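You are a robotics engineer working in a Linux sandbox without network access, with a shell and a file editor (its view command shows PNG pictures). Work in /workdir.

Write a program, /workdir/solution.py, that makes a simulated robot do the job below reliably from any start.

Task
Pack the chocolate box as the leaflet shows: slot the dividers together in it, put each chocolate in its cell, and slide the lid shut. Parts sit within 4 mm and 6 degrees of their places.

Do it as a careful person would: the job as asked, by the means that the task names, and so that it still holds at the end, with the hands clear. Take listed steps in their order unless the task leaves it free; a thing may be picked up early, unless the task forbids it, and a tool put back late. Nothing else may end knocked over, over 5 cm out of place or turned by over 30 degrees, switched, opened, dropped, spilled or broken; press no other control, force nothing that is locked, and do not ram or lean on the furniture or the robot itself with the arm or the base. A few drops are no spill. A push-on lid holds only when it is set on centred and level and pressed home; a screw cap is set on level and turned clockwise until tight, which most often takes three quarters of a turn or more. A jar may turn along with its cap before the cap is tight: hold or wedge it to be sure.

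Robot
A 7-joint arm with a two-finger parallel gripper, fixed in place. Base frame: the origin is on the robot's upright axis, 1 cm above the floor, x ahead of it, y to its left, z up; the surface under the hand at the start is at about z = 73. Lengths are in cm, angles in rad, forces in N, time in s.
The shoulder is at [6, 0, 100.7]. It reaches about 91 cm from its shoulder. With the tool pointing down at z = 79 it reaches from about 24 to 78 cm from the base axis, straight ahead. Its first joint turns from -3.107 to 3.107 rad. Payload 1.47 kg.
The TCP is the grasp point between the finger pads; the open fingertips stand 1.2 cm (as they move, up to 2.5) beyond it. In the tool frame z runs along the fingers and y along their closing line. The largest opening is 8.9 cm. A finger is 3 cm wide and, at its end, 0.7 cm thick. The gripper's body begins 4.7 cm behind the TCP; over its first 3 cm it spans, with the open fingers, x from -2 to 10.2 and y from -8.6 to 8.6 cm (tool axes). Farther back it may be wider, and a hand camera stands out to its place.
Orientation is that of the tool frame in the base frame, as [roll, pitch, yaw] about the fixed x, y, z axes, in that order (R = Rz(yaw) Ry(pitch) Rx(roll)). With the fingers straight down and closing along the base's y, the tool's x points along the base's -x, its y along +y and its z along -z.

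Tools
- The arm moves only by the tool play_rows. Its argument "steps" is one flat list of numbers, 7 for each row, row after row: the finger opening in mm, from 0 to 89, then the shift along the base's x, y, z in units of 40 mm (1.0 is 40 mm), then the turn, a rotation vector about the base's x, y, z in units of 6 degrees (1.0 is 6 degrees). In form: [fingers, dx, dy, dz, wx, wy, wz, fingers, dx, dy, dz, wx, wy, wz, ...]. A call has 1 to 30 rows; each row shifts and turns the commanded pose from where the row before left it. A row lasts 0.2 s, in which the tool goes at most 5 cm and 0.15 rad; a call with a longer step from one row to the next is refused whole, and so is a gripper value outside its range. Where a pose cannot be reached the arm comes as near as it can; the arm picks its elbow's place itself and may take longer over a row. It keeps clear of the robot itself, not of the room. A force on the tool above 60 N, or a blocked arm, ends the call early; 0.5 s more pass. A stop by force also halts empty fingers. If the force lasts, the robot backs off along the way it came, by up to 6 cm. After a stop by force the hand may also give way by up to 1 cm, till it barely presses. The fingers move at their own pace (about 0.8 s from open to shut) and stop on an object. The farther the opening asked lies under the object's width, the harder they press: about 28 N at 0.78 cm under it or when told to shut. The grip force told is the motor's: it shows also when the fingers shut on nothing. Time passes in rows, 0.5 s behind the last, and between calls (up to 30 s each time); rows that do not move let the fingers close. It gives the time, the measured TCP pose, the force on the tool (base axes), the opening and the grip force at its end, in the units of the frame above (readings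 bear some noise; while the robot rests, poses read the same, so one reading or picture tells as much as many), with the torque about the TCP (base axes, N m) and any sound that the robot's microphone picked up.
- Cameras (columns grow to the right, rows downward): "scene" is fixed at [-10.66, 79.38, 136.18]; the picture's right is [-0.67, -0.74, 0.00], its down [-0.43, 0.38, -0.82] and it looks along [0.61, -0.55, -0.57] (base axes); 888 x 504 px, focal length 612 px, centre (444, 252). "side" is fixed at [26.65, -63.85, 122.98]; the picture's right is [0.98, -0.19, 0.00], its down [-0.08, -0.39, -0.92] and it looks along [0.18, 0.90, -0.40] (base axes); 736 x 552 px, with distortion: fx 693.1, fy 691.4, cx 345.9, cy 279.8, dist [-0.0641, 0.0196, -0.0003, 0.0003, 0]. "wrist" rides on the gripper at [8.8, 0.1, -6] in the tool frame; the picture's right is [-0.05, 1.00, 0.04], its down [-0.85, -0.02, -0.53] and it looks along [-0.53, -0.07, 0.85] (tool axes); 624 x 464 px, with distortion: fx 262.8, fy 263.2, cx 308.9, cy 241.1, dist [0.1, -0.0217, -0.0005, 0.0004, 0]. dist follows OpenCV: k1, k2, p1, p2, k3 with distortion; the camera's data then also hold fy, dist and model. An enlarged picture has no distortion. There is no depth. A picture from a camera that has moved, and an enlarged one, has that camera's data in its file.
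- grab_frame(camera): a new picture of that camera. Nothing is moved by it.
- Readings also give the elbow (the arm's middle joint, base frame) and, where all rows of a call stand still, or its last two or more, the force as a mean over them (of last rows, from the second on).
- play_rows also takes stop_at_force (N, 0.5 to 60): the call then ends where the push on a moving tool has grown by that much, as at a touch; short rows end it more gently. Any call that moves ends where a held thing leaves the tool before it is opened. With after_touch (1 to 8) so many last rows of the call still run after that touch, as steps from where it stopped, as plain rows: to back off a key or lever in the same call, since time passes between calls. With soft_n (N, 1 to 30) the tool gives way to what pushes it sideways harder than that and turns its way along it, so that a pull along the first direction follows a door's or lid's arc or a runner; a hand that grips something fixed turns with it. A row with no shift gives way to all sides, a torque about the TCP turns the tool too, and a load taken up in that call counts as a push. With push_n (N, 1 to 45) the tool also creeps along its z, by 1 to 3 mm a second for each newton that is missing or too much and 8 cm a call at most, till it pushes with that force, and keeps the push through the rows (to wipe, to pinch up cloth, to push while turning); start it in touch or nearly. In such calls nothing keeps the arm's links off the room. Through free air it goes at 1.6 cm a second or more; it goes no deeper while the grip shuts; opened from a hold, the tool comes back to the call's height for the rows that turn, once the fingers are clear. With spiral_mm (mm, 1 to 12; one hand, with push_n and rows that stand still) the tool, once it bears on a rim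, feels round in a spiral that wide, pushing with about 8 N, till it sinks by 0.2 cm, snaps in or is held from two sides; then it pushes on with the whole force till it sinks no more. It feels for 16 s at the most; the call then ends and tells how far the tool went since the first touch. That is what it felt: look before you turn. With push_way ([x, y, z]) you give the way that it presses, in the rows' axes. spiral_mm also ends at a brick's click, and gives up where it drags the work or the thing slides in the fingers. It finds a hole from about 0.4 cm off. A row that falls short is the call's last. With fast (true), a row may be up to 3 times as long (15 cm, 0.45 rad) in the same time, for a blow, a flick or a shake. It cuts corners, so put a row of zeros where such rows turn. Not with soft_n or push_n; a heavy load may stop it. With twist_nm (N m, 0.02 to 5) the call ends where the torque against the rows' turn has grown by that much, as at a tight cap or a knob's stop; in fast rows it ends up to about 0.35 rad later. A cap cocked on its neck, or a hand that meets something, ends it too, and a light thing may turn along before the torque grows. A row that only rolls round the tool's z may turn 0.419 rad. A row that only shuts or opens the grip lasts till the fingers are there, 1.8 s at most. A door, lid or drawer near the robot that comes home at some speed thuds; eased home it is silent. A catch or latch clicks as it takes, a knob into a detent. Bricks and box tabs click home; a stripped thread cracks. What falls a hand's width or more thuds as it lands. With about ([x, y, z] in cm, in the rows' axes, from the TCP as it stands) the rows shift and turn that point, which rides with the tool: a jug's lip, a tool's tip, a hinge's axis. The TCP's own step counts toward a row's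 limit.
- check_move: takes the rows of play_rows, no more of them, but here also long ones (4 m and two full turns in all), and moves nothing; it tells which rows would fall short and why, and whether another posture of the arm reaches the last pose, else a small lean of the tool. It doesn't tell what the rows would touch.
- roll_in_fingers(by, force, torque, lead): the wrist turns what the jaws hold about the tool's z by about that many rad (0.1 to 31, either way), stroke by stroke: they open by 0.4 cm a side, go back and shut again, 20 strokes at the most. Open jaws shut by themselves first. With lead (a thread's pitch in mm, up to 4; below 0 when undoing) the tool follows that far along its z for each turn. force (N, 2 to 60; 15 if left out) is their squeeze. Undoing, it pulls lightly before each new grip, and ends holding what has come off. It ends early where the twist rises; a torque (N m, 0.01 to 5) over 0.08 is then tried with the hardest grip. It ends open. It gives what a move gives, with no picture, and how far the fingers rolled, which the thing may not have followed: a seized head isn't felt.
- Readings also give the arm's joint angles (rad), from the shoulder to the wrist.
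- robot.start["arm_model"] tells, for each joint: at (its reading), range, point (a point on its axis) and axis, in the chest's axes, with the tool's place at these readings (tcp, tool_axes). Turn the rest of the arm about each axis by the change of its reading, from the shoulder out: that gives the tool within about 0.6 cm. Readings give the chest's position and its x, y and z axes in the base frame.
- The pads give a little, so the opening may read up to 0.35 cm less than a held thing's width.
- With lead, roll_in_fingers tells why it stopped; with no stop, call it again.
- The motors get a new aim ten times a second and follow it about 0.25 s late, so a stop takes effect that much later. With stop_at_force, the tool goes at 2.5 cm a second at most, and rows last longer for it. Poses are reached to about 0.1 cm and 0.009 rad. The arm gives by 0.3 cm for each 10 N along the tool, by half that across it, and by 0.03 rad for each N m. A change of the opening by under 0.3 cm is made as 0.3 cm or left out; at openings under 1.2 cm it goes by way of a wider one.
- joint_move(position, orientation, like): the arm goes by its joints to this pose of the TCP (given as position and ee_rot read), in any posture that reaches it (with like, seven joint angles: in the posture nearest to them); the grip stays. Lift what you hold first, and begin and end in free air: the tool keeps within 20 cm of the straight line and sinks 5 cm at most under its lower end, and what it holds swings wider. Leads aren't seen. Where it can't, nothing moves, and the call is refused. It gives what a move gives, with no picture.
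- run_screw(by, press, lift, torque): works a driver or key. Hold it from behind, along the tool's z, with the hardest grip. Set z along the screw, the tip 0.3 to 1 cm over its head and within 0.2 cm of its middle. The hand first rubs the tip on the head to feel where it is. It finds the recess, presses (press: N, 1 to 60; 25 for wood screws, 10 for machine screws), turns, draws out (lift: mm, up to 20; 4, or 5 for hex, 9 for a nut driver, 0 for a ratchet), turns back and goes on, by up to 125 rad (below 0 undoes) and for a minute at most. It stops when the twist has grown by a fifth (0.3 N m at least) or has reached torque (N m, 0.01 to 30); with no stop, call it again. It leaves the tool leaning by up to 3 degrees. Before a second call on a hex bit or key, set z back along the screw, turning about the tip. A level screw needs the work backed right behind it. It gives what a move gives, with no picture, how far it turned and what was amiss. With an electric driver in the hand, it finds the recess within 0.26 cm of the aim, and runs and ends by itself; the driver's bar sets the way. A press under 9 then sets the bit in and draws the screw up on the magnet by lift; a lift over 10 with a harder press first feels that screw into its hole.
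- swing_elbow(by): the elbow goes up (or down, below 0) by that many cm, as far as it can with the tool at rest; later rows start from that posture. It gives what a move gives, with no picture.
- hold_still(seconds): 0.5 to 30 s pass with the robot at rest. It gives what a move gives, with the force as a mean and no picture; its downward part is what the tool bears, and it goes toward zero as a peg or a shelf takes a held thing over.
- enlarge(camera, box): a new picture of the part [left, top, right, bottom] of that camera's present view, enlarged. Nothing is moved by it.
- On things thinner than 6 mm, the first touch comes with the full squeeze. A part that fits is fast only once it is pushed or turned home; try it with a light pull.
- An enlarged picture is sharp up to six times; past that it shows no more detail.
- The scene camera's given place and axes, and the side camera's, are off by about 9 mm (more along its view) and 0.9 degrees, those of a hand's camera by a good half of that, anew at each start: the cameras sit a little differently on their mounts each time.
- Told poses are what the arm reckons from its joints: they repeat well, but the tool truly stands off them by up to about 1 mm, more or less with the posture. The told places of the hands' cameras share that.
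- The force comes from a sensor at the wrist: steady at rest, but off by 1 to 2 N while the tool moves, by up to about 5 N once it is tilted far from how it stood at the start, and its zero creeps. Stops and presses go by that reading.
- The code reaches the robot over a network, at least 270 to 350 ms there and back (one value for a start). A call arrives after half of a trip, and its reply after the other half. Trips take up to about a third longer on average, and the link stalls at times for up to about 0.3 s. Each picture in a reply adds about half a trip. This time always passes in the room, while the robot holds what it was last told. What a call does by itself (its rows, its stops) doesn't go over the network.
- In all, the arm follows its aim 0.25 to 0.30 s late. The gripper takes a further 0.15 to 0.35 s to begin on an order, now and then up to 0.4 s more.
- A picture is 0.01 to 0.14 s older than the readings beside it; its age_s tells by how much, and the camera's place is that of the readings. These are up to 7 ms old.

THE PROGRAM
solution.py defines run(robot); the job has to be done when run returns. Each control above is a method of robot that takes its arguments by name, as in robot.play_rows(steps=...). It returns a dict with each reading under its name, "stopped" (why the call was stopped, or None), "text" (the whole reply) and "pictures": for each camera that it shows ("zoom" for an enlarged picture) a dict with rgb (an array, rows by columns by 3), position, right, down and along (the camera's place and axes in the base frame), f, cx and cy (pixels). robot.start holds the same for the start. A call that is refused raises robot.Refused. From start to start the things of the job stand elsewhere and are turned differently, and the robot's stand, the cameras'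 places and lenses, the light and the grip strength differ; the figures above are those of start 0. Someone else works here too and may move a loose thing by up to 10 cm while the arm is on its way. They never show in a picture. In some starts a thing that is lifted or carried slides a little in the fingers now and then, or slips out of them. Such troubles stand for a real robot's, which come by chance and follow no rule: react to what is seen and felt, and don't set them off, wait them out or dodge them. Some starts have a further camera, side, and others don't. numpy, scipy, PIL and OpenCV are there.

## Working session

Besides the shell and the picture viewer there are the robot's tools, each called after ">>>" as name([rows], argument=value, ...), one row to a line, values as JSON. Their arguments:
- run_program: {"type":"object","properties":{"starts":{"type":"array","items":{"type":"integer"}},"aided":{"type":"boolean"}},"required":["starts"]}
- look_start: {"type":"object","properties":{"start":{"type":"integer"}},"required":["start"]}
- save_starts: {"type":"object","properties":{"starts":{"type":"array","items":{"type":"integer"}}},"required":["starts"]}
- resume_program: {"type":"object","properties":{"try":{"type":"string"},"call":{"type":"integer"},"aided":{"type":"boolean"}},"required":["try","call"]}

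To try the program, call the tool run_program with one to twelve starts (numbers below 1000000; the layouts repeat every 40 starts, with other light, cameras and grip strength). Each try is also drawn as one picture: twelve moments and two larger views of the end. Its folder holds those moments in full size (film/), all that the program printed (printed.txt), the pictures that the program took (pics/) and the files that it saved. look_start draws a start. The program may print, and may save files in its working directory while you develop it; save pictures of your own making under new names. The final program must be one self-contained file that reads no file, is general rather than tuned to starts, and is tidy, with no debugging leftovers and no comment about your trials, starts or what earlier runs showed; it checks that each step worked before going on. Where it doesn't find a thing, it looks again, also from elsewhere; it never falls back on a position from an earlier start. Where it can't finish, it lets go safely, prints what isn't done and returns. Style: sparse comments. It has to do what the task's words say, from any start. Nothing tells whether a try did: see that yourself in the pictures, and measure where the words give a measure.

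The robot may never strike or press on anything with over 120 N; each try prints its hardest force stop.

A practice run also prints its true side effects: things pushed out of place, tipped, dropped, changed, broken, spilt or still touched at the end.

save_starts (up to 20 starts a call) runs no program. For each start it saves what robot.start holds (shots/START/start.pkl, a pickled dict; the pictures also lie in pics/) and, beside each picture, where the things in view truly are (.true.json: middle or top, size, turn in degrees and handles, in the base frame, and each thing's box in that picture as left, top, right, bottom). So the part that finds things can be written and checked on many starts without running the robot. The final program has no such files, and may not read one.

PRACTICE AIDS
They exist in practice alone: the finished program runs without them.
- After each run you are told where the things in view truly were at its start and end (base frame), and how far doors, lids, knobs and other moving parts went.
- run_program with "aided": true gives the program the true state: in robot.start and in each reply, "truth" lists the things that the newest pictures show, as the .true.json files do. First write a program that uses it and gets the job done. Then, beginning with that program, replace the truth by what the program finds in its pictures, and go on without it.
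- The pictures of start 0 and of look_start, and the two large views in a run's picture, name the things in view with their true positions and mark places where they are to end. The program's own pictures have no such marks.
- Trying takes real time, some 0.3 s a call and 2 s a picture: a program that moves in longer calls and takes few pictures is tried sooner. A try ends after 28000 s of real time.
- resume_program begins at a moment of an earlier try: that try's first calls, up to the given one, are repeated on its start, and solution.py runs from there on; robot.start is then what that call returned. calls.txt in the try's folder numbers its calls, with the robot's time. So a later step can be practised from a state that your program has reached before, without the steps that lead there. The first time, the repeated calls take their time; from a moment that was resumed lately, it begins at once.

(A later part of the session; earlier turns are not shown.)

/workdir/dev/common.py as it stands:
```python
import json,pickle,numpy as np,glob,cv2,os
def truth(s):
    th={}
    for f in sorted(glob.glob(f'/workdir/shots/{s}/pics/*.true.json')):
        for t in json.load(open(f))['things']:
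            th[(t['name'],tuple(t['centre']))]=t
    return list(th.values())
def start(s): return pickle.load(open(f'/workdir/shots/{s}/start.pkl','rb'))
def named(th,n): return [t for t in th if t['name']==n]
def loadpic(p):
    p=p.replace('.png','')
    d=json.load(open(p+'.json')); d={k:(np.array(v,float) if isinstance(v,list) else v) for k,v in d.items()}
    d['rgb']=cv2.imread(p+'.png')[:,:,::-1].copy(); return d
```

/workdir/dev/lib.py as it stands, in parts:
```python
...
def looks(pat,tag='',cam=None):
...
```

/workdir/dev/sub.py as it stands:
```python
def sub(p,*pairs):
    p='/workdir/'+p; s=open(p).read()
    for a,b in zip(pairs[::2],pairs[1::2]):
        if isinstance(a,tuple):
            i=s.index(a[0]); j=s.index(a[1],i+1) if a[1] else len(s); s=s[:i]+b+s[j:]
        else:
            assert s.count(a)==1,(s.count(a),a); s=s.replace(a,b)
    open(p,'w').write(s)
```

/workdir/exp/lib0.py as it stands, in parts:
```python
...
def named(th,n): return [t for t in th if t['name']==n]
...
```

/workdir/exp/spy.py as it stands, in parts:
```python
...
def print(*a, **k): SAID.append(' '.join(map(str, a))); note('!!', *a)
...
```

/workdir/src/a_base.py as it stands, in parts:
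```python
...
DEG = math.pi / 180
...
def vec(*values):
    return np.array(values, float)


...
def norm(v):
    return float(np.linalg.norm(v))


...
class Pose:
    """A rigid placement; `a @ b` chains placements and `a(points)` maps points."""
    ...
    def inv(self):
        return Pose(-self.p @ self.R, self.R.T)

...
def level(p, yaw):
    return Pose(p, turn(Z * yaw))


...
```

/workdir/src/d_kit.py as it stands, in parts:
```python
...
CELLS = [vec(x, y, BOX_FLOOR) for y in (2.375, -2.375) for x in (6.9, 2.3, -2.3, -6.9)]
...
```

```bash
cd /workdir && cat src/c_view.py src/c_w.py; cat dev/judge.py; cat dev/r.sh dev/u.sh dev/n.sh; cat exp/spy.py
```

```text
# ---------------------------------------------------------------- pictures

class View:
    """A picture together with the place of the camera that took it."""

    def __init__(self, picture, correction=Pose()):
        self.rgb = picture["rgb"]
        u, _, vt = np.linalg.svd(np.c_[picture["right"], picture["down"], picture["along"]])
        self.pose = Pose(picture["position"], u @ vt) @ correction
        self.focal = vec(picture["f"], picture.get("fy", picture["f"]))
        self.centre = vec(picture["cx"], picture["cy"])
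        self.dist = np.array(picture.get("dist", np.zeros(5)), float)
        self.size = vec(*self.rgb.shape[1::-1])
        self.colour = cv2.GaussianBlur(self.rgb.astype(np.float32), (0, 0), 0.7)
        self.wood = self.colour @ np.float32([2, -1, -0.4])
        self.tone = 20 * np.sqrt(self.colour + 4)
        self.ink = -self.colour.min(2)
        self.hidden = np.zeros(self.rgb.shape[:2], np.uint8)

    def hide(self, corners):
        """Leaves out what lies behind the convex body with these corners."""
        pixels = np.clip(self.project(corners), -9999, 9999).astype(np.int32)
        cv2.fillConvexPoly(self.hidden, cv2.convexHull(pixels), 1)

    def placed(self, pose):
        other = copy.copy(self)
        other.pose = pose
        return other

    def project(self, points):
        q = (points - self.pose.p) @ self.pose.R
        x, y = np.moveaxis(q[..., :2] / np.maximum(q[..., 2:], 0.1), -1, 0)
        k1, k2, p1, p2, k3 = self.dist
        r = np.minimum(x * x + y * y, 2.5)
        gain = 1 + r * (k1 + r * (k2 + r * k3)) + 2 * np.clip(p1 * y + p2 * x, -0.1, 0.1)
        return np.stack([x * gain + p2 * r, y * gain + p1 * r], -1) * self.focal + self.centre

    def rays(self, pixels):
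        shown = ((np.asarray(pixels, float) - self.centre) / self.focal).reshape(-1, 1, 2)
        true = cv2.undistortPoints(shown, np.eye(3), self.dist).reshape(-1, 2)
        return np.c_[true, np.ones(len(true))] @ self.pose.R.T

    def on_level(self, pixels, height):
        rays = self.rays(pixels)
        return self.pose.p + rays * (height - self.pose.p[2]) / np.minimum(rays[:, 2:], -1e-3)

    def density(self, points):
        """Pixels to the centimetre at these points."""
        return self.focal[0] / np.maximum((points - self.pose.p) @ self.pose.z, 1)

    def shows(self, points):
        pixels = self.project(points)
        return ((pixels > 1) & (pixels < self.size - 2)).all(-1)

    def read(self, layer, pixels):
        """The layer's values at these pixels; NaN where they are not in view."""
        grid = np.clip(pixels, -9, 9999).astype(np.float32).reshape(len(pixels), -1, 2)
        values = cv2.remap(layer, grid, None, cv2.INTER_LINEAR, borderValue=(np.nan,) * 4)
        values[cv2.remap(self.hidden, grid, None, cv2.INTER_NEAREST) > 0] = np.nan
        return values.reshape(pixels.shape[:-1] + layer.shape[2:])

    def sample(self, layer, points):
        return self.read(layer, self.project(points))


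class Marks:
    """The picture's edges that lie within `reach` cm of an outline's points."""

    def __init__(self, view, outline, reach):
        pixels = view.project(outline.points)
        along = (view.project(outline.points + 0.1 * outline.along) - pixels) * 10
        inward = view.project(outline.points + 0.01 * outline.inward) - pixels
        normal = unit(along[:, ::-1] * (-1, 1))
        self.normal = normal * np.where((inward * normal).sum(1) < 0, -1, 1)[:, None]
        self.density = view.density(outline.points)
        step = np.maximum(reach * self.density, 1.5) / 12
        across = np.arange(-12, 13) * step[:, None]
        half = np.clip(step, 0.8, None)[:, None]

        def profile(offsets):
            spots = (pixels[:, None, None] + offsets[..., None, None] * self.normal[:, None, None]
                     + np.linspace(-0.4, 0.4, 5)[:, None] * along[:, None, None])
            return view.read(getattr(view, outline.layer), spots).mean(2)

        rise = profile(across + half) - profile(across - half)
        if rise.ndim == 3:
            rise = np.linalg.norm(rise, axis=2)
        self.seen = np.isfinite(rise).all(1)
        rise = np.nan_to_num(rise)
        before, here, after = rise[:, :-2], rise[:, 1:-1], rise[:, 2:]
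        peaks = np.where((here >= before) & (here >= after), here, 0)
        best = np.arange(len(rise)), (peaks * (1 - 0.5 * np.linspace(-1, 1, 23) ** 2)).argmax(1)
        fine = 0.5 * (before - after)[best] / np.minimum((before + after - 2 * here)[best], -1e-6)
        self.pixels = pixels + ((best[1] - 11 + fine) * step)[:, None] * self.normal
        self.found = self.seen & (peaks[best] > 5)

    def errors(self, view, outline):
        return ((view.project(outline.points) - self.pixels) * self.normal).sum(1) / self.density


def adjust(scene, slack, reaches):
    """The numbers, each within about its slack, for which scene(numbers) best fits the edges.

    scene(numbers) lists pairs of a view and an outline."""
    slack = np.array(slack, float)
    x = np.zeros(len(slack))
    for reach in reaches:
        marks = [Marks(view, outline, reach) for view, outline in scene(x * slack)]
        found = np.concatenate([m.found for m in marks])
        noise = np.hypot(reach / 6, 0.25 / np.concatenate([m.density for m in marks]))

        def errors(at):
            pairs = zip(marks, scene(at * slack))
            return np.concatenate([m.errors(*pair) for m, pair in pairs]) * found / noise

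        start, base = x, errors(x)
        slopes = np.array([(errors(x + 1e-3 * e) - base) * 1e3 if free else 0 * base
                           for e, free in zip(np.eye(len(x)), slack)])
        for _ in range(8):
            left = base + (x - start) @ slopes
            weighted = slopes / (1 + left ** 2) / 4
            x = x - np.linalg.solve(weighted @ slopes.T + np.eye(len(x)), weighted @ left + x)
    return x * slack


def support(pairs, tolerance=0.085, reach=0.25):
    """The share of the outlines' points in view that lie on an edge."""
    hits = seen = total = 0
    for view, outline in pairs:
        marks = Marks(view, outline, reach)
        near = abs(marks.errors(view, outline)) < np.maximum(tolerance, 0.6 / marks.density)
        hits, seen = hits + (marks.found & near).sum(), seen + marks.seen.sum()
        total += len(near)
    return hits / max(seen, 0.3 * total)


def fit(outline, scale, pose, views, slack, reaches=(0.6, 0.4, 0.25, 0.15, 0.1)):
    """The pose near the given one at which the outline fits the views, and its support."""
    def scene(x):
        placed = outline.at(pose.nudged(x), scale)
        return [(view, placed) for view in views]

    best = adjust(scene, slack, reaches)
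    return pose.nudged(best), support(scene(best))


def edge_strength(view, outline, shifts):
    """For each shift of the outline, how much more the colour changes across it than along it."""
    step = max(0.06, 1 / view.density(outline.points[0]))
    points = outline.points + shifts[:, None]

    def change(way):
        return ((view.sample(view.tone, points + step * way) - view.sample(view.tone, points - step * way)) ** 2).sum(2)

    across, along = change(outline.inward), change(unit(outline.along))
    share = (across - along) / (across + along + 40)
    return np.nansum(share, 1) / np.maximum(np.isfinite(share).sum(1), len(outline.points) / 2)


def strongest(fits):
    return max(fits, key=lambda found: found[-1])


class Plan:
    """A level square grid, for looking at pictures as if from straight above."""

    def __init__(self, centre, radius, cell):
        self.cell, self.corner = cell, flat(centre) - (radius, radius, 0)
        steps = np.arange(int(2 * radius / cell) + 1) * cell
        self.ground = self.corner + steps[None, :, None] * X + steps[:, None, None] * Y

    def picture(self, view, layer, height):
        return view.sample(layer, self.ground + height * Z)

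    def index(self, points):
        """Rows and columns of these points, kept inside the grid."""
        at = np.rint((points - self.corner)[..., 1::-1] / self.cell).astype(int)
        return tuple(np.moveaxis(np.clip(at, 0, len(self.ground) - 1), -1, 0))

    def slopes(self, views, height, soft):
        """The mean direction in which the views turn more wood-coloured."""
        total = count = 0
        for view in views:
            wood = cv2.GaussianBlur(self.picture(view, view.wood, height), (0, 0), 0.7)
            slope = np.dstack(np.gradient(wood)[::-1])
            size = np.linalg.norm(slope, axis=2, keepdims=True)
            total, count = total + np.nan_to_num(slope / (size + soft)), count + np.isfinite(size)
        return np.float32(total / np.maximum(count, 1))

    def match(self, slopes, outline):
        half = int(abs(outline.points[:, :2]).max() / self.cell) + 3
        stencil = np.zeros((2 * half + 1, 2 * half + 1, 2), np.float32)
        at = outline.points[:, :2] / self.cell + half
        for corner in itertools.product((0, 1), (0, 1)):
            cell = np.floor(at).astype(int) + corner
            share = (1 - abs(at - cell)).prod(1, keepdims=True) / len(at)
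            np.add.at(stencil, (cell[:, 1], cell[:, 0]), share * outline.inward[:, :2])
        return sum(cv2.filter2D(slopes[..., i], -1, stencil[..., i], borderType=cv2.BORDER_CONSTANT)
                   for i in (0, 1))

    def peaks(self, score, count, apart):
        top = score == ndimage.maximum_filter(score, int(2 * apart / self.cell) + 1)
        return sorted(zip(*np.nonzero(top & (score > 0))), key=lambda at: -score[at])[:count]

    def search(self, views, outline, scale, heights, yaws, count, apart=2.0, soft=8):
        """The likeliest level poses of an outline whose origin lies at one of these heights."""
        score = np.zeros(self.ground.shape[:2], np.float32)
        choice = np.zeros(score.shape + (2,))
        for height in heights:
            slopes = self.slopes(views, height + scale * np.median(outline.points[:, 2]), soft)
            for yaw in yaws:
                match = self.match(slopes, outline.at(level((0, 0, 0), yaw), scale))
                choice[match > score] = height, yaw
                score = np.maximum(score, match)
        return [level(self.ground[at] + choice[at][0] * Z, choice[at][1])
                for at in self.peaks(score, count, apart)]


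class Eyes:
    """The cameras, with the corrections to their told places."""

    def __init__(self, arm):
        self.arm, self.robot = arm, arm.robot
        self.first = dict(self.robot.start["pictures"])
        self.correction = {name: Pose() for name in self.first}
        self.fixed = [name for name in self.first if name != "wrist"]
        self.mount = arm.pose.inv() @ View(self.first["wrist"]).pose

    def camera(self, name):
        view = View(self.first[name], self.correction[name])
        return view.placed(self.arm.pose @ self.mount @ self.correction[name]) if name == "wrist" else view

    def picture(self, points, name):
        if points is not None:
            camera = self.camera(name)
            pixels = np.clip(camera.project(np.array(points)), 0, camera.size)
            share = max((np.ptp(pixels, axis=0) / camera.size).max(), 1 / 6)
            if share < 0.85:
                span = share * camera.size
                corner = np.clip((pixels.min(0) + pixels.max(0) - span) / 2, 0, camera.size - span)
                box = [int(v) for v in (*corner, *corner + span)]
                return self.robot.enlarge(camera=name, box=box)["pictures"]["zoom"]
        return self.robot.grab_frame(camera=name)["pictures"][name]

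    def look(self, points=None, name="wrist"):
        """A new view, enlarged on the points where that gains detail."""
        view = View(self.picture(points, name), self.correction[name])
        half, tip = self.arm.opening / 2, fingertip(self.arm.opening)
        finger = np.vstack([lattice((-1.6, 1.6), (half - 0.12, half + thick), (tip - back,))
                            for thick, back in ((0.9, -0.1), (1.5, 0.7), (4.0, 6.0))])
        for side in (1, -1):
            view.hide(self.arm.pose(finger * (1, side, 1)))
        return view

    def stance(self, target, distance, slant=0 * Z, yaw=None, off=18 * DEG):
        """A tool pose from which the wrist camera sees the target along about -(Z + slant)."""
        arm = self.arm
        outward = toward(arm.bearing(target))
        yaw = heading(outward) if yaw is None else yaw
        options = []
        for back, twist in itertools.product((0, 0.15, 0.3, 0.5, 0.8, 1.2, -0.3), range(-8, 9)):
            way = unit(Z + slant - back * outward)
            R = turn(turn_between(Z, way)) @ pointing_down(yaw + 0.35 * twist) @ turn(Y * off)
            pose = Pose(target + distance * way - R @ self.mount.p, R)
            pose = pose.moved(way * max(0.0, arm.table + 11 - pose.p[2]) / way[2])
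            options.append((arm.effort(pose) + 4 * abs(back) + 0.3 * abs(twist), pose))
        if distance < 50 and all(math.isinf(cost) for cost, _ in options):
            return self.stance(target, distance + 10, slant, yaw, off)
        return cheapest(options, "no place to look from")

    def look_from(self, points, distance, slant=0 * Z, yaw=None, off=18 * DEG):
        self.arm.rise(CARRY)
        with suppress(Unreached):
            self.arm.travel(self.stance(np.mean(points, 0), distance, slant, yaw, off))
        return self.look(points)

    def look_twice(self, spot, radius, distance=27, across=None, slant=0.3):
        """Two views of a spot from either side, which together show heights."""
        across = toward(self.arm.bearing(spot) + math.pi / 2) if across is None else across
        nearer = math.copysign(slant, across @ (self.arm.pose.p - spot))
        return [self.look_from(ring(spot, radius), distance, side * across) for side in (nearer, -nearer)]


def cheapest(options, complaint):
    cost, choice = min(options, key=lambda option: option[0], default=(math.inf, None))
    if math.isinf(cost):
        raise Unreached(complaint)
    return choice


from lib import *
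def judge(th,kinds):
    b=named(th,'chocolate box')
    if not b: return 'no box'
    b=b[0]; s=max(b['size'])/19.6; box=level(vec(*b['centre'])-2.35*s*Z,b['yaw']*DEG); inv=box.inv(); out=[]
    def err(name,p,yaw=None):
        c=[(norm(inv(vec(*t['centre']))-p),max(t['tilt'],0 if yaw is None else abs(wrap((t['yaw']-b['yaw']-yaw)*DEG,math.pi))/DEG)) for t in th if t['name'].startswith(name)]
        return min(c,default=(99,99))
    d=[err('long',s*vec(0,0,1.9),0)]+[err('short',s*vec(x,0,1.9),90) for x in SLOTS]
    H=dict(dark=1.3,gold=1.47,white=1.1,red=1.17)
    c=[err(k,s*(cell+H[k]*Z)) for k,cell in zip(kinds,CELLS)]
    l=[err('sliding',s*vec(.325,0,4.72),0)]
    m=[np.max(x,0) for x in (d,c,l)]
    return ('OK  ' if all(a<.4 and t<=6 for a,t in m) else 'BAD ')+' '.join('%s %.2f/%d'%(n,*v) for n,v in zip(('div','choc','lid'),m))
if __name__=='__main__':
  for d in sorted(glob.glob('/workdir/runs/%s*'%sys.argv[1])):
    C=pickle.load(open(d+'/calls.pkl','rb')); K=pickle.load(open(d+'/looks.pkl','rb'))
    th=C[K[-1]['call']-1].get('truth') if K else None
    print(d.split('/')[-1],judge(th,K[-1]['kinds']) if th and K[-1]['kinds'] else '')
    N=[x.strip() for x in open(d+'/notes.txt') if ('!!' in x or 'searched' in x or ' blocked [' in x or 'dragged' in x) and 'is packed' not in x]
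    for x in N[:int(sys.argv[2]) if len(sys.argv)>2 else 5]: print('    ',x[:130])
awk -v a=$2 -v b=$3 '{n=substr($1,2)+0; if (n>=a && n<=b) print}' /workdir/runs/$1/notes.txt | grep -v -E " at \[|aligned|${4:-zzzz}" | cut -c1-150
for d in /workdir/runs/$1*; do echo $d | cut -d/ -f4; grep -E '!!|stand up|True|nudged' $d/notes.txt | grep -v 'lost on purpose' | awk '{k=$2 $3 $4 $5 $6 $7 $8; if ($2=="stand") k=$2 $4 int(substr($6,2)) int($7); if (c[k]++<2) print}' | cut -c1-130; done
for d in /workdir/runs/$1*; do echo $d | cut -d/ -f4; grep -v -E ' box [01]|divider( [123])? 0\.[0-4]| at \[|aligned|calibration|touch| lower | grip \[| hover |lost on purpose|took 0.[23]| gap |scooped 0.[23]| dividers | rest | laid | scoop ' $d/notes.txt | cut -c1-150; done


import pickle, traceback, sys
real_run = run
LOOKS, BENCH = [], []
class Spy:
    def __init__(s, robot): s.r = robot; s.start = robot.start; s.Refused = robot.Refused
    def __getattr__(s, name):
        def call(**k):
            r = getattr(s.r, name)(**k)
            CALLS.append(dict({a: b for a, b in r.items() if a != 'pictures'}, name=name, args=k))
            return r
        return call
def _init(self, robot, old=Bench.__init__):
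    old(self, robot); BENCH.append(self)
Bench.__init__ = _init
def _look(self, points=None, name='wrist', old=Eyes.look):
    v = old(self, points, name); b = BENCH[0]; f = sys._getframe(1); tags = []; step = ''
    while f:
        tags.append(f.f_code.co_qualname)
        if isinstance(f.f_locals.get('self'), Step): step = f.f_locals['self'].name
        f = f.f_back
    pr = lambda p: p and (p.p, p.R)
    LOOKS.append(dict(call=len(CALLS), cam=name, tags=tags[:7], step=step, pose=pr(v.pose), hidden=cv2.imencode('.png', v.hidden)[1], box=pr(b.box), scale=b.scale,
                      tool=pr(b.arm.pose), table=b.arm.table, kinds=b.kinds, fix={k: pr(p) for k, p in self.correction.items()}, leaflet=b.arm.leaflet and (pr(b.arm.leaflet[0]), b.arm.leaflet[1])))
    return v
Eyes.look = _look
import builtins
SAID = []
def print(*a, **k): SAID.append(' '.join(map(str, a))); note('!!', *a)
def run(robot):
    try: real_run(Spy(robot))
    except Exception: print(traceback.format_exc()[-900:])
    builtins.print(len(SAID) - 1, 'troubles;', SAID[-1])
    open('notes.txt', 'w').write('\n'.join(NOTES) + '\n'); pickle.dump(CALLS, open('calls.pkl', 'wb')); pickle.dump(LOOKS, open('looks.pkl', 'wb'))
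```

```bash
cd /workdir/dev && export OMP_NUM_THREADS=1 OPENBLAS_NUM_THREADS=1; cat t_fall.py; python t_fall.py 058 | tail -40; ls ../runs | tail -15; cat lib.py
```

```text
import glob,re,sys,numpy as np
R=[]
for f in sorted(sum([glob.glob('/workdir/runs/%s*/notes.txt'%p) for p in sys.argv[1:]],[])):
    d=h=None
    for l in open(f):
        w=l.replace('[',' ').replace(']',' ').split()
        if len(w)<3: continue
        if w[1]=='recalibration': s=float(w[3])/19.6
        if w[1]=='hover': h=w[-1]
        if w[1]=='drop': d=w[-2:]
        if w[1]=='Chocolate' and w[5]=='True' and d: R.append((float(d[0]),np.hypot(float(w[6]),float(w[7])),f.split('/')[3],w[2],w[3],d[1],h,round(s,3))); d=None
A=np.array([r[:2] for r in R])
for a,b in ((0,1.45),(1.45,1.6),(1.6,1.8),(1.8,2.2),(2.2,5)):
    m=(A[:,0]>=a)&(A[:,0]<b); print(a,b,m.sum(),np.percentile(A[m,1],[50,90,100]).round(2) if m.any() else '')
for r in R:
    if r[0]>2.2 or r[1]>.27: print(r[0],round(r[1],2),*r[2:])
0 1.45 35 [0.12 0.24 0.3 ]
1.45 1.6 25 [0.1  0.21 0.29]
1.6 1.8 23 [0.08 0.18 0.24]
1.8 2.2 5 [0.12 0.39 0.52]
2.2 5 0 
1.34 0.3 058_start68 2 (white) -0.011 0.000 0.968
1.46 0.29 058_start73 1 (red) 1.00 0.000 0.982
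1.38 0.28 058_start75 2 (white) 0.10 0.000 0.948
2.18 0.52 058_start76 4 (dark) -0.92 0.000 0.963
1.34 0.3 058_start77 8 (white) 1.03 0.000 0.922
057_start33
057_start51
057_start54
058_start66
058_start67
058_start68
058_start69
058_start70
058_start71
058_start72
058_start73
058_start74
058_start75
058_start76
058_start77
import sys,glob,time
for f in sorted(glob.glob('/workdir/src/[a-y]_*.py')): exec(compile(open(f).read(),f,'exec'))
from common import *
def sheet(ims,nc,out='/workdir/viz/m.png'):
    rows=[]
    for i in range(0,len(ims),nc):
        H=max(m.shape[0] for m in ims[i:i+nc]); rows.append(np.hstack([np.pad(m,((0,H-m.shape[0]+3),(0,3),(0,0))) for m in ims[i:i+nc]]))
    W=max(r.shape[1] for r in rows); cv2.imwrite(out,np.vstack([np.pad(r,((0,0),(0,W-r.shape[1]),(0,0))) for r in rows]))
def draw(v,pts=(),text='',w=480,crop=None):
    im=v.rgb[:,:,::-1].copy(); o=vec(0,0)
    if crop is not None:
        u=v.project(np.array(crop)); a=np.clip(u.min(0),0,v.size-9).astype(int); b=np.clip(u.max(0),a+8,v.size).astype(int); im=im[a[1]:b[1],a[0]:b[0]]; o=a
    k=w/max(im.shape[1],im.shape[0]); im=cv2.resize(im,None,fx=k,fy=k,interpolation=cv2.INTER_AREA if k<1 else cv2.INTER_CUBIC)
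    for i,P in enumerate(pts):
        for u in (v.project(np.array(P).reshape(-1,3))-o+.5)*k-.5:
            if abs(u).max()<5000: cv2.circle(im,tuple(int(round(c*8)) for c in u),9,[(255,0,0),(0,0,255),(255,0,255),(255,255,0),(0,255,0)][i%5],-1,cv2.LINE_AA,3)
    cv2.putText(im,str(text),(3,14),0,.5,(0,0,255),1,cv2.LINE_AA); return im
def ortho(v,pose,xr,yr,ppc,text=''):
    xs=np.arange(xr[0],xr[1],1/ppc); ys=np.arange(yr[1],yr[0],-1/ppc)
    im=np.nan_to_num(v.sample(v.rgb.astype(np.float32),pose(xs[None,:,None]*X+ys[:,None,None]*Y)))[:,:,::-1].astype(np.uint8).copy()
    cv2.putText(im,str(text),(3,14),0,.5,(0,0,255),1,cv2.LINE_AA); return im
def logs():
    for f in ['/workdir/runs/010_start1/log.pkl']+sorted(glob.glob('/workdir/runs/011_*/log.pkl'),key=lambda f:int(f.split('start')[1].split('/')[0])):
        s=int(f.split('start')[1].split('/')[0]); yield s,pickle.load(open(f,'rb'))
def views(log,tag,fix=Pose()): return [View(l['pic'],fix) for l in log if l['tag']==tag]
np.set_printoptions(suppress=True,linewidth=170,precision=3,legacy='1.25')
def cal(s):
    c=pickle.load(open('/workdir/dev/cal.pkl','rb'))[s]; return Pose(c[0],c[1]),Pose(c[2],c[3]),c[4]
class L: pass
def looks(pat,tag='',cam=None):
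    for d in sorted(sum([glob.glob('/workdir/runs/%s*/looks.pkl'%p if 'start' not in p else '/workdir/runs/%s/looks.pkl'%p) for p in pat.split(',')],[])):
        d=d[:-10]; C=pickle.load(open(d+'/calls.pkl','rb')); K=pickle.load(open(d+'/looks.pkl','rb'))
        P=sorted([p for p in glob.glob(d+'/pics/*.png')],key=lambda p:int(os.path.basename(p).split('_')[0]))[-len(K):]
        for k,p in zip(K,P):
            if all(any(t in x for x in k['tags']) for t in tag.split('+')) and cam in (None,k['cam']):
                l=L(); l.__dict__.update(k); l.run=d.split('/')[-1]; l.path=p
                l.view=View(loadpic(p)).placed(Pose(*k['pose'])); l.view.hidden=cv2.imdecode(k['hidden'],0)
                l.box=k['box'] and Pose(*k['box']); l.tool=Pose(*k['tool']); l.truth=C[k['call']-1].get('truth',[]); yield l
```

```bash
cd /workdir/dev && grep -E "Chocolate|drop|took|!!" ../runs/058_start76/notes.txt | cut -c1-160
```

```text
#36 took 0.28 0.29 22.60 [0.03 0.002 0.03]
#72 took 0.28 0.29 23.30 [-0.006 -0.07 -0.07]
#106 took 0.28 0.29 23.30 [0.05 -0.04 0.02]
#138 took 0.28 0.29 23.20 [-0.03 0.015 -0.001]
#172 took 2.55 2.70 8.30 [0.05 -0.04 -0.03]
#178 drop [-0.008 0.03 0.09] None 8.10 0.30 1.46 0.93
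#182 Chocolate 1 (red) 1.00 True [0.02 0.23 -0.001]
#193 took 2.55 2.70 7.10 [0.07 0.12 -0.02]
#203 drop [0.09 0.03 0.008] None 6.70 -0.10 1.42 -0.15
#207 Chocolate 2 (white) 1.00 True [0.09 0.14 -0.000]
#218 took 2.55 2.70 7.70 [0.05 0.000 0.06]
#225 drop [0.02 -0.004 0.02] None 7.20 0.30 1.50 -0.04
#230 Chocolate 3 (gold) 1.00 True [0.016 0.10 -0.000]
#240 took 2.55 2.70 7.00 [-0.007 -0.03 0.05]
#246 drop [0.03 -0.017 -0.007] None 7.70 0.20 2.18 -0.92
#250 Chocolate 4 (dark) 1.00 True [-0.39 -0.34 0.001]
#259 took 2.55 2.70 7.10 [-0.019 0.05 -0.04]
#266 drop [0.04 0.04 0.03] None 7.00 0.50 1.58 -0.95
#270 Chocolate 5 (gold) 1.00 True [-0.008 0.02 -0.000]
#282 took 2.60 2.70 8.10 [-0.07 0.03 0.009]
#290 drop [0.03 -0.014 -0.03] None 7.50 0.20 1.66 0.05
#294 Chocolate 6 (dark) 1.00 True [-0.002 0.03 -0.000]
#305 took 2.55 2.70 6.90 [0.02 -0.04 0.07]
#312 drop [0.04 0.03 -0.004] None 7.00 0.10 1.34 -0.015
#316 Chocolate 7 (red) 1.00 True [0.03 0.07 -0.000]
#327 took 2.55 2.70 6.90 [-0.03 0.000 -0.06]
#334 drop [0.03 -0.05 -0.012] None 6.80 0.50 1.46 -0.94
#338 Chocolate 8 (white) 1.00 True [0.07 -0.009 -0.000]
#347 took 1.37 1.16 25.90 [0.04 0.06 -0.03]
#421 !! The box is packed and its lid is shut.
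```

```bash
cd /workdir/dev && sed -n 1,40p ../src/h_sweets.py; ls; ls ../runs | cut -d_ -f1 | uniq -c | tail -30; df -h /workdir | tail -1
```

```text
# ---------------------------------------------------------------- finding chocolates
# A chocolate's frame lies in the middle of its foot. Profiles list radius and height.

PLATTER = 0.6
CUP = [(1.2, 0), (1.46, 1.1)]
PROFILES = {"dark": [(1.4, 1.55), (1.25, 2.0), (0.9, 2.35), (0.4, 2.56)],
            "gold": [(1.4, 1.75), (0.1, 2.9)],
            "white": [(1.4, 1.8), (1.25, 2.05)],
            "red": [(1.4, 1.85), (1.05, 2.3)]}
RESTING_TILTS = {"dark": (0, 79, 98, 130), "gold": (0, 79, 94, 129),
                 "white": (0, 79, 94, 165), "red": (0, 79, 94, 180)}
GRIP_HEIGHTS = {"dark": 1.22, "gold": 1.33, "white": 1.5, "red": 1.48}


def silhouette(kind, scale, pose, view):
    radii, heights = scale * np.array(CUP + PROFILES[kind]).T
    sight = unit(pose(1.3 * Z) - view.pose.p)
    across = unit(np.cross(sight, view.pose.y))
    outward = ring(0, 1, 28)[:, :2] @ (across, np.cross(sight, across))
    rise = outward @ pose.z
    sideways = outward - rise[:, None] * pose.z
    widest = (np.linalg.norm(sideways, axis=1)[:, None] * radii + rise[:, None] * heights).argmax(1)
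    points = pose.p + radii[widest, None] * unit(sideways) + heights[widest, None] * pose.z
    return Outline(points, 0.25 * np.cross(outward, sight), -outward, "tone")


def colour_matches(colours):
    """For each kind, which of the colours that were in view could be its own."""
    r, g, b = colours = colours[np.isfinite(colours).all(1)].T
    bright = colours.max(0)
    vivid, yellowness = 1 - (colours.min(0) + 5) / (bright + 5), (g - b) / np.maximum(r - b, 1)
    return {"red": (vivid > 0.55) & (yellowness < 0.32) & (r > 55),
            "gold": (vivid > 0.5) & (yellowness > 0.42) & (r > 0.85 * g) & (g > 45),
            "white": (vivid < 0.3) & (g > 110) & (r > 0.85 * g),
            "dark": (vivid < 0.7) & (bright < 125) & (r > 0.95 * b)}


def kind_at(views, pose, scale):
    """The kind of standing chocolate whose colour the views show at this place, if any."""
    spots = np.vstack([pose(scale * ring(1.85 * Z, radius)) for radius in (0.6, 0.85, 1.1, 1.2)])
cal.pkl
common.py
final_v1.py
geo0.py
geo1.py
geo2.py
judge.py
lib.py
mkresume.py
mont.py
n.sh
r.sh
ratios.py
sub.py
summ.py
summ2.py
summ3.py
t_awk.py
t_blk.py
t_blk2.py
t_blk3.py
t_box.py
t_cal.py
t_calls.py
t_cell.py
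t_cell2.py
t_cg.py
t_chart.py
t_choc.py
t_div.py
t_done.py
t_droop.py
t_drop3.py
t_drop4.py
t_drops.py
t_f56.py
t_fall.py
t_fall2.py
t_feed.py
t_flat.py
t_grips.py
t_held.py
t_ih.py
t_ih2.py
t_inh.py
t_lid.py
t_lid2.py
t_lidstat.py
t_pics.py
t_plat.py
t_slips.py
t_stroke.py
t_tip.py
t_tip0.py
t_tip2.py
t_tip3.py
t_x.py
t_z.py
tile.py
u.sh
x_box.npy
x_boxz.npy
      1 029
      7 030
      4 031
      9 032
     10 033
      2 034
      2 035
      4 036
      5 037
     12 038
      1 039
      5 040
      6 041
     12 042
      1 043
      1 044
      1 045
      1 046
      1 047
     12 048
      4 049
      7 050
      3 051
      3 052
      1 053
      1 054
      3 055
      2 056
      5 057
     12 058
/dev/vda        252G   12G   70G  14% /
```

```bash
cd /workdir/dev && export OMP_NUM_THREADS=1 OPENBLAS_NUM_THREADS=1; cat > t_land.py <<'E'
from lib import *
H=dict(dark=1.3,gold=1.47,white=1.1,red=1.17)
R=[]
for d in sorted(sum([glob.glob('/workdir/runs/%s*'%p) for p in sys.argv[1:]],[])):
    try: C=pickle.load(open(d+'/calls.pkl','rb')); K=pickle.load(open(d+'/looks.pkl','rb'))
    except: continue
    drops={int(l.split()[0][1:]):l.split() for l in open(d+'/notes.txt') if ' drop [' in l}
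    for n,w in drops.items():
        b=[k for k in K if k['call']<=n and any('carry_to_box' in t for t in k['tags'])]
        a=[k for k in K if k['call']>n]
        if not b or not a: continue
        b,a=b[-1],a[0]; s=b['scale']; i=int(b['step'].split()[1])-1; kind=b['kinds'][i]
        tb,ta=C[b['call']-1].get('truth'),C[a['call']-1].get('truth')
        if not tb or not named(ta,'chocolate box'): continue
        tool=Pose(*b['tool']); c=min([t for t in tb if t['name'].startswith(kind)],key=lambda t:norm(vec(*t['centre'])-tool.p),default=None)
        if c is None or norm(vec(*c['centre'])-tool.p)>4: continue
        inh=tool.inv()(vec(*c['centre']))
        r=C[n-1]; rel=Pose(r['position'],Rotation.from_euler('xyz',r['ee_rot']).as_matrix())
        B=named(ta,'chocolate box')[0]; box=level(vec(*B['centre'])-2.35*s*Z,B['yaw']*DEG)
        e0=box.inv()(rel(inh))-s*CELLS[i]
        c2=[t for t in ta if t['name']==c['name']]
        if not c2: continue
        e1=box.inv()(vec(*c2[0]['centre']))-s*CELLS[i]
        k=(box.R@(e1-e0))@rel.R
        R.append((np.hypot(*e0[:2]),np.hypot(*e1[:2]),k[0],k[1],inh[0],e0[2]-e1[2],c['tilt'],rel.tilt/DEG,d.split('/')[-1],i+1,kind))
A=np.array([r[:8] for r in R]); print(len(A),'before',np.percentile(A[:,0],[50,90,99,100]),'after',np.percentile(A[:,1],[50,90,99,100]))
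for kind in H:
  for nm,m in (('centre',abs(A[:,4])<.5),('offset',abs(A[:,4])>.5)):
    m=m&np.array([r[-1]==kind for r in R])&(A[:,1]<1); sg=np.sign(A[m,4]) if nm=='offset' else 1
    print(kind,nm,m.sum(),'kick x %.2f+-%.2f y %.2f+-%.2f'%((A[m,2]*sg).mean(),(A[m,2]*sg).std(),A[m,3].mean(),A[m,3].std()))
for r in R:
    if r[1]>.25 or r[0]>.22: print(np.round(r[:8],2),*r[8:])
E
python t_land.py 032 033 038 042 058
```

```text
261 before [0.097 0.187 0.259 0.32 ] after [ 9.475 34.166 46.545 50.476]
dark centre 20 kick x 0.01+-0.05 y 0.00+-0.11
dark offset 13 kick x 0.01+-0.05 y -0.02+-0.07
gold centre 15 kick x -0.01+-0.09 y -0.03+-0.08
gold offset 18 kick x 0.03+-0.07 y 0.01+-0.07
white centre 11 kick x 0.04+-0.05 y -0.03+-0.06
white offset 21 kick x 0.00+-0.05 y -0.00+-0.07
red centre 17 kick x -0.03+-0.06 y -0.03+-0.07
red offset 15 kick x -0.01+-0.09 y -0.02+-0.07
[ 0.07 35.05 17.44 30.42 -1.05  1.31  0.    0.38] 038_start40 1 red
[  0.05  39.76 -14.24  37.14  -0.07   1.24   0.     0.35] 038_start40 2 white
[  0.11  29.7  -14.01  26.29   0.01   1.52   0.     0.21] 038_start40 3 gold
[  0.1   22.68 -22.69   1.75  -1.05   1.53   0.     0.21] 038_start40 4 dark
[ 0.03 26.29  2.13 26.17  1.03  1.27  0.    0.31] 038_start41 1 red
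[  0.1   33.83 -18.56  28.19  -0.04   1.44   1.     0.35] 038_start41 2 white
[ 0.06  9.88  9.43 -3.11 -1.1   1.61  0.    0.24] 038_start41 5 gold
[ 0.1   9.94  4.36 -8.93 -0.    1.71  0.    0.43] 038_start41 6 dark
[ 0.09 20.12 13.5  14.85  0.04  1.4   0.    0.94] 038_start43 2 white
[ 0.07 21.54  8.5  19.72 -0.    1.39  0.    0.09] 038_start43 3 gold
[ 0.08 30.15 -4.21 29.9   1.02  1.49  1.    0.51] 038_start43 4 dark
[ 0.05  9.65  4.38  8.55 -0.03  1.39  0.    0.39] 038_start43 7 red
[ 0.05 20.14 -9.64 17.74  0.03  1.4   0.    0.09] 038_start44 3 gold
[  0.07  26.21 -26.16   1.51   1.05   1.76   0.     0.12] 038_start44 4 dark
[ 0.11 10.32  4.75  9.08  0.04  1.64  0.    0.25] 038_start44 7 red
[ 0.06 10.29  9.86  2.94 -1.13  1.44  0.    0.52] 038_start44 8 white
[ 0.04 28.13 -0.77 28.07  0.04  1.49  0.    0.21] 038_start46 3 gold
[ 0.04 10.16  4.62 -9.06  0.05  1.55  0.    0.15] 038_start46 6 dark
[ 0.16 10.31  4.69  9.01  0.05  1.54  0.    0.24] 038_start46 7 red
[ 0.05 10.21  9.75  2.88 -0.95  1.43  0.    0.19] 038_start46 8 white
[  0.05  43.73 -21.56  38.    -1.14   1.06   0.     0.16] 038_start47 1 red
[ 0.07 39.47 39.22 -3.97  0.06  1.2   0.    0.24] 038_start47 2 white
[ 0.19 34.24 34.16  0.49  0.06  1.51  1.    0.25] 038_start47 3 gold
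[ 0.09  9.57  4.53 -8.35  0.02  1.64  0.    0.67] 038_start47 6 dark
[  0.19  34.2  -33.85   3.72   0.83   1.49   0.     0.31] 038_start48 4 dark
[ 0.18  9.81  9.54 -3.01 -1.12  1.47  0.    0.31] 038_start48 5 gold
[ 0.03 10.03  4.44  8.96 -0.    1.44  0.    0.43] 038_start48 7 red
[ 0.09  9.9   9.43  2.9  -1.06  1.45  0.    0.35] 038_start48 8 white
[ 0.05 40.59 23.39 33.13 -0.96  1.39  0.    0.15] 038_start49 1 red
[ 0.06 24.89 -6.87 23.91  0.04  1.36  0.    0.24] 038_start49 2 white
[  0.04  29.82 -10.08  28.07  -0.05   1.52   0.     0.29] 038_start49 3 gold
[  0.14  12.39 -12.19   1.99  -0.95   1.46   0.     0.47] 038_start49 4 dark
[  0.03  35.27 -31.9  -15.03  -0.9    1.24   0.     0.4 ] 038_start50 1 red
[ 0.24  0.31  0.07 -0.06  0.19  1.6   0.    0.35] 038_start50 2 white
[ 0.11 10.17  9.61 -3.05 -0.85  1.68  0.    0.19] 038_start50 5 gold
[ 0.09 10.29  4.64 -9.12  0.14  1.74  0.    0.3 ] 038_start50 6 dark
[ 0.13 10.3   9.78  2.81 -0.85  1.55  0.    0.45] 038_start50 8 white
[ 0.12 28.55  4.83 28.2  -0.87  1.39  0.    0.15] 038_start51 1 red
[  0.04  28.3  -16.37  23.13   0.11   1.33   0.     0.23] 038_start51 2 white
[  0.06  35.41 -14.99  32.11  -0.01   1.67   0.     0.15] 038_start51 3 gold
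[ 0.13 10.37 -9.73  3.22  0.99  1.48  0.    0.09] 038_start53 5 gold
[ 0.09 10.24 -4.67  9.02  0.03  1.55  0.    0.45] 038_start53 6 dark
[ 0.04 10.09 -4.7  -8.96  0.01  1.54  0.    0.45] 038_start53 7 red
[ 0.1  10.09 -9.68 -3.17  1.07  1.35  0.    0.35] 038_start53 8 white
[ 0.16 19.84 13.34 14.57  0.22  1.31  0.    0.35] 042_start3 2 white
[ 0.06 21.22  8.48 19.5   0.05  1.45  0.    0.52] 042_start3 3 gold
[  0.05  29.85 -24.04  17.8    0.92   2.83   1.     0.32] 042_start3 4 dark
[0.09 9.75 4.28 8.77 0.15 1.41 1.   0.57] 042_start3 7 red
[ 0.04 33.27 32.83  5.42 -0.04  1.25  0.    0.19] 042_start54 2 white
[ 0.12 35.12 32.03 14.27  0.04  1.56  0.    0.77] 042_start54 3 gold
[ 0.07 24.42  3.08 24.24  1.04  1.5   0.    0.15] 042_start54 4 dark
[ 0.15  9.56  3.57  8.5  -0.9   1.56  0.   14.78] 042_start54 7 red
[ 0.09 50.48 10.88 49.34 -1.13  1.36  0.    0.24] 042_start55 1 red
[  0.13  34.14 -22.33  25.78  -0.16   1.43   0.     0.35] 042_start55 2 white
[  0.19  39.59 -26.81  29.34  -0.08   1.8    0.     0.12] 042_start55 3 gold
[  0.14  26.95 -26.83   1.5   -1.02   1.56   0.     0.35] 042_start55 4 dark
[  0.09  16.22 -13.18   9.56  -0.88   1.32   0.     0.38] 042_start57 1 red
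[ 0.13 34.59 -1.11 34.52  1.29  1.59  0.    0.72] 042_start57 4 dark
[ 0.14  9.52  8.94 -2.84 -0.93  1.6   0.    0.19] 042_start57 5 gold
[ 0.09  9.56  9.1   2.72 -1.    1.53  0.    0.15] 042_start57 8 white
[ 0.24 28.54 -2.94 28.2  -0.93  1.7   0.    0.21] 042_start58 1 red
[  0.08  30.99 -22.95  20.75  -0.05   1.27   0.     0.15] 042_start58 2 white
[ 0.09  9.8  -9.31  3.01  0.96  1.57  0.    0.09] 042_start58 5 gold
[ 0.15  9.71 -4.34  8.55 -0.01  1.78  0.    0.09] 042_start58 6 dark
[ 0.02 31.28 -1.52 31.25 -0.89  1.7   1.    0.29] 042_start59 1 red
[  0.07  22.63 -18.66  12.81   0.01   1.38   0.     0.4 ] 042_start59 2 white
[  0.13  32.23 -26.82  17.65  -0.11   1.51   0.     0.63] 042_start59 3 gold
[  0.11  29.36 -29.01  -4.97  -0.98   1.53   0.     0.41] 042_start59 4 dark
[ 0.14 20.3   4.84 19.65  0.12  1.32  0.    0.43] 042_start60 2 white
[ 0.25 10.11  9.61 -3.08 -0.86  1.73  1.    0.15] 042_start60 5 gold
[ 0.19 10.1   4.57 -9.11  0.1   1.77  0.    0.47] 042_start60 6 dark
[ 0.21 10.22  4.41  8.98  0.17  1.32  0.    0.51] 042_start60 7 red
[ 0.28  0.25 -0.05  0.01 -0.8   1.44  0.    0.58] 042_start60 8 white
[  0.04  40.98 -37.55  16.42   1.     1.4    0.     0.52] 042_start61 4 dark
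[ 0.08 10.02  9.63 -2.86 -0.93  1.61  0.    0.02] 042_start61 5 gold
[ 0.04 10.04  4.52  8.92  0.11  1.37  0.    0.29] 042_start61 7 red
[ 0.2  10.06  9.41  2.9  -0.75  1.43  0.    0.3 ] 042_start61 8 white
[ 0.12 22.11  2.34 21.88  0.02  1.5   0.    0.39] 042_start63 3 gold
[ 0.07 10.12 -4.58  8.95 -0.06  1.94  0.    0.21] 042_start63 6 dark
[ 0.14 10.13 -4.64 -9.14 -0.02  1.58  0.    0.15] 042_start63 7 red
[ 0.22 10.1  -9.69 -3.28  1.06  1.45  0.    0.35] 042_start63 8 white
[  0.06  26.89 -26.08   6.29  -0.88   1.6    0.     0.59] 042_start64 1 red
[ 0.16 26.67 15.1  21.81  0.12  1.37  0.    0.12] 042_start64 2 white
[ 0.15 34.17 18.43 28.61  0.11  1.48  0.    0.4 ] 042_start64 3 gold
[  0.15  31.29 -30.63   6.79   0.98   3.04   0.     0.39] 042_start64 4 dark
[ 0.13  0.3  -0.03  0.17  0.09  1.67  0.    0.38] 042_start64 6 dark
[ 0.13  9.87 -9.47  3.07  0.99  1.57  0.    0.29] 042_start65 5 gold
[ 0.04  9.77 -4.49  8.73  0.01  1.91  1.    0.55] 042_start65 6 dark
[ 0.12  9.96 -4.46 -8.79 -0.12  1.36  0.    0.45] 042_start65 7 red
[ 0.12  9.87 -9.41 -2.97  0.98  1.32  0.    0.15] 042_start65 8 white
[ 0.15 43.18  8.87 42.27 -0.87  1.2   0.    0.55] 058_start66 1 red
[ 0.11  9.89 -9.41  3.24  0.98  1.55  0.    0.49] 058_start66 5 gold
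[ 0.1   9.94 -4.74  8.63 -0.04  1.75  0.    0.47] 058_start66 6 dark
[ 0.04  9.83 -9.3  -3.01  1.02  1.42  0.    0.56] 058_start66 8 white
[  0.17  22.46 -21.99  -4.95  -1.02   1.26   0.     0.29] 058_start67 1 red
[ 0.32 20.04  6.92 18.72  0.2   1.19  0.    0.39] 058_start67 2 white
[  0.14  38.18 -15.42  34.86   1.08   1.47   1.     0.12] 058_start67 4 dark
[ 0.02  9.56  9.19 -2.72 -1.05  1.64  0.    0.3 ] 058_start67 5 gold
[ 0.12 44.19  6.41 43.75 -0.92  1.39  0.    0.21] 058_start68 1 red
[  0.07  32.46 -24.55  21.31  -0.     1.33   0.     0.3 ] 058_start68 2 white
[  0.09  21.36 -15.95  14.29  -0.02   1.48   0.     0.36] 058_start68 3 gold
[ 0.03  9.99 -4.59  8.91 -0.08  1.82  0.    0.43] 058_start68 6 dark
[ 0.12 49.41 23.84 43.42 -0.86  1.83  1.    0.31] 058_start69 1 red
[  0.19  33.34 -12.28  31.19   0.05   1.3    0.     0.15] 058_start69 2 white
[  0.12  33.6  -14.38  30.44   0.09   1.42   0.     0.15] 058_start69 3 gold
[  0.16  21.81 -21.68   3.43  -0.65   1.48   0.     0.12] 058_start69 4 dark
[0.28 0.19 0.07 0.09 1.2  1.55 0.   0.03] 058_start69 5 gold
[  0.19  25.53 -10.49  23.41   1.04   1.44   0.     0.56] 058_start70 1 red
[  0.14  40.58 -25.61  31.49   0.09   1.31   0.     0.31] 058_start70 2 white
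[  0.03  26.79 -17.47  20.27   0.06   1.55   0.     0.45] 058_start70 3 gold
[ 0.15 34.64 34.35 -3.43 -0.8   1.63  0.    0.24] 058_start70 4 dark
[ 0.2  23.6  -6.84 22.43 -0.01  1.33  0.    0.09] 058_start71 2 white
[ 0.07 16.6  -8.1  14.54  0.06  1.51  1.    0.24] 058_start71 3 gold
[ 0.1   9.48 -4.42  8.45  0.02  1.82  0.    0.15] 058_start71 6 dark
[ 0.05  9.62 -4.31 -8.54 -0.08  1.54  0.    0.26] 058_start71 7 red
[ 0.08 49.81 48.5  11.27 -0.96  1.25  0.    0.5 ] 058_start72 1 red
[ 0.08 22.06  0.85 22.03 -0.98  1.54  0.    0.24] 058_start72 4 dark
[ 0.06  9.78 -9.22  3.06  0.98  1.44  0.    0.24] 058_start72 5 gold
[ 0.12  9.79  9.22  3.05 -0.89  1.91  0.    0.17] 058_start72 8 white
[ 0.06 41.1   2.66 40.96  0.88  1.41  0.    0.47] 058_start73 1 red
[  0.04  35.9  -25.72  25.06   0.03   1.4    1.     0.45] 058_start73 2 white
[  0.06  43.39 -25.82  34.91  -0.05   1.53   0.     0.31] 058_start73 3 gold
[  0.05  37.79 -37.34   5.92   0.96   1.63   0.     0.29] 058_start73 4 dark
[ 0.23  0.17 -0.08  0.03 -0.8   1.53  0.    0.15] 058_start75 1 red
[ 0.16 26.11 -2.26 25.89  0.24  1.28  0.    0.34] 058_start75 2 white
[ 0.13 10.59 -8.23  6.77 -1.    1.62  0.    0.39] 058_start75 4 dark
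[ 0.06  9.95 -9.43  2.94  1.05  1.47  0.    0.41] 058_start75 5 gold
[0.16 0.3  0.02 0.23 0.13 1.66 0.   0.32] 058_start75 6 dark
[ 0.06  9.64 -4.31 -8.65  0.13  1.55  0.    0.32] 058_start75 7 red
[ 0.14  0.29  0.12 -0.1   0.89  1.67  0.    0.12] 058_start76 1 red
[  0.18  25.74 -20.69  15.38  -0.06   1.44   0.     0.24] 058_start76 2 white
[ 0.1  28.48 28.48  0.51 -0.93  2.1   0.    0.63] 058_start76 4 dark
[ 0.04 10.02  9.57 -2.95 -1.04  1.72  0.    0.52] 058_start76 5 gold
[ 0.04 10.06  4.8   8.81 -0.07  1.43  0.    0.29] 058_start76 7 red
[ 0.07 32.42 31.25  8.32  0.04  1.02  0.    0.12] 058_start77 2 white
[  0.19  44.64 -25.3  -36.71  -1.12   1.53   1.     0.43] 058_start77 4 dark
[ 0.2   9.52  8.86 -2.98 -0.87  1.57  0.    0.21] 058_start77 5 gold
[0.08 9.49 4.32 8.37 0.1  1.21 0.   0.25] 058_start77 7 red
```

```bash
cd /workdir/dev && export OMP_NUM_THREADS=1 OPENBLAS_NUM_THREADS=1; python - <<'E'
from sub import sub
sub('t_land.py',"c2=[t for t in ta if t['name']==c['name']]","c2=sorted([t for t in ta if t['name']==c['name']],key=lambda t:norm(vec(*t['centre'])-box(s*CELLS[i])))",
"c['tilt'],rel.tilt/DEG,","inh[0]-float(w[-1]),inh[1],",
"for r in R:","print('in hand x',A[:,6].mean(),A[:,6].std(),'y',A[:,7].mean(),A[:,7].std())\nfor r in R:")
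E
python t_land.py 038 042 058 | head -50
```

```text
261 before [0.097 0.187 0.259 0.32 ] after [ 9.475 34.166 46.545 50.476]
dark centre 20 kick x 0.01+-0.05 y 0.00+-0.11
dark offset 13 kick x 0.01+-0.05 y -0.02+-0.07
gold centre 15 kick x -0.01+-0.09 y -0.03+-0.08
gold offset 18 kick x 0.03+-0.07 y 0.01+-0.07
white centre 11 kick x 0.04+-0.05 y -0.03+-0.06
white offset 21 kick x 0.00+-0.05 y -0.00+-0.07
red centre 17 kick x -0.03+-0.06 y -0.03+-0.07
red offset 15 kick x -0.01+-0.09 y -0.02+-0.07
[ 0.07 35.05 17.44 30.42 -1.05  1.31  0.    0.38] 038_start40 1 red
[  0.05  39.76 -14.24  37.14  -0.07   1.24   0.     0.35] 038_start40 2 white
[  0.11  29.7  -14.01  26.29   0.01   1.52   0.     0.21] 038_start40 3 gold
[  0.1   22.68 -22.69   1.75  -1.05   1.53   0.     0.21] 038_start40 4 dark
[ 0.03 26.29  2.13 26.17  1.03  1.27  0.    0.31] 038_start41 1 red
[  0.1   33.83 -18.56  28.19  -0.04   1.44   1.     0.35] 038_start41 2 white
[ 0.06  9.88  9.43 -3.11 -1.1   1.61  0.    0.24] 038_start41 5 gold
[ 0.1   9.94  4.36 -8.93 -0.    1.71  0.    0.43] 038_start41 6 dark
[ 0.09 20.12 13.5  14.85  0.04  1.4   0.    0.94] 038_start43 2 white
[ 0.07 21.54  8.5  19.72 -0.    1.39  0.    0.09] 038_start43 3 gold
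[ 0.08 30.15 -4.21 29.9   1.02  1.49  1.    0.51] 038_start43 4 dark
[ 0.05  9.65  4.38  8.55 -0.03  1.39  0.    0.39] 038_start43 7 red
[ 0.05 20.14 -9.64 17.74  0.03  1.4   0.    0.09] 038_start44 3 gold
[  0.07  26.21 -26.16   1.51   1.05   1.76   0.     0.12] 038_start44 4 dark
[ 0.11 10.32  4.75  9.08  0.04  1.64  0.    0.25] 038_start44 7 red
[ 0.06 10.29  9.86  2.94 -1.13  1.44  0.    0.52] 038_start44 8 white
[ 0.04 28.13 -0.77 28.07  0.04  1.49  0.    0.21] 038_start46 3 gold
[ 0.04 10.16  4.62 -9.06  0.05  1.55  0.    0.15] 038_start46 6 dark
[ 0.16 10.31  4.69  9.01  0.05  1.54  0.    0.24] 038_start46 7 red
[ 0.05 10.21  9.75  2.88 -0.95  1.43  0.    0.19] 038_start46 8 white
[  0.05  43.73 -21.56  38.    -1.14   1.06   0.     0.16] 038_start47 1 red
[ 0.07 39.47 39.22 -3.97  0.06  1.2   0.    0.24] 038_start47 2 white
[ 0.19 34.24 34.16  0.49  0.06  1.51  1.    0.25] 038_start47 3 gold
[ 0.09  9.57  4.53 -8.35  0.02  1.64  0.    0.67] 038_start47 6 dark
[  0.19  34.2  -33.85   3.72   0.83   1.49   0.     0.31] 038_start48 4 dark
[ 0.18  9.81  9.54 -3.01 -1.12  1.47  0.    0.31] 038_start48 5 gold
[ 0.03 10.03  4.44  8.96 -0.    1.44  0.    0.43] 038_start48 7 red
[ 0.09  9.9   9.43  2.9  -1.06  1.45  0.    0.35] 038_start48 8 white
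[ 0.05 40.59 23.39 33.13 -0.96  1.39  0.    0.15] 038_start49 1 red
[ 0.06 24.89 -6.87 23.91  0.04  1.36  0.    0.24] 038_start49 2 white
[  0.04  29.82 -10.08  28.07  -0.05   1.52   0.     0.29] 038_start49 3 gold
[  0.14  12.39 -12.19   1.99  -0.95   1.46   0.     0.47] 038_start49 4 dark
[  0.03  35.27 -31.9  -15.03  -0.9    1.24   0.     0.4 ] 038_start50 1 red
[ 0.24  0.31  0.07 -0.06  0.19  1.6   0.    0.35] 038_start50 2 white
[ 0.11 10.17  9.61 -3.05 -0.85  1.68  0.    0.19] 038_start50 5 gold
[ 0.09 10.29  4.64 -9.12  0.14  1.74  0.    0.3 ] 038_start50 6 dark
[ 0.13 10.3   9.78  2.81 -0.85  1.55  0.    0.45] 038_start50 8 white
[ 0.12 28.55  4.83 28.2  -0.87  1.39  0.    0.15] 038_start51 1 red
[  0.04  28.3  -16.37  23.13   0.11   1.33   0.     0.23] 038_start51 2 white
[  0.06  35.41 -14.99  32.11  -0.01   1.67   0.     0.15] 038_start51 3 gold
[ 0.13 10.37 -9.73  3.22  0.99  1.48  0.    0.09] 038_start53 5 goldTraceback (most recent call last):
  File "<stdin>", line 2, in <module>
  File "/workdir/dev/sub.py", line 2, in sub
    p='/workdir/'+p; s=open(p).read()
                       ~~~~^^^
FileNotFoundError: [Errno 2] No such file or directory: '/workdir/t_land.py'
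Exception ignored on flushing sys.stdout:
BrokenPipeError: [Errno 32] Broken pipe
```

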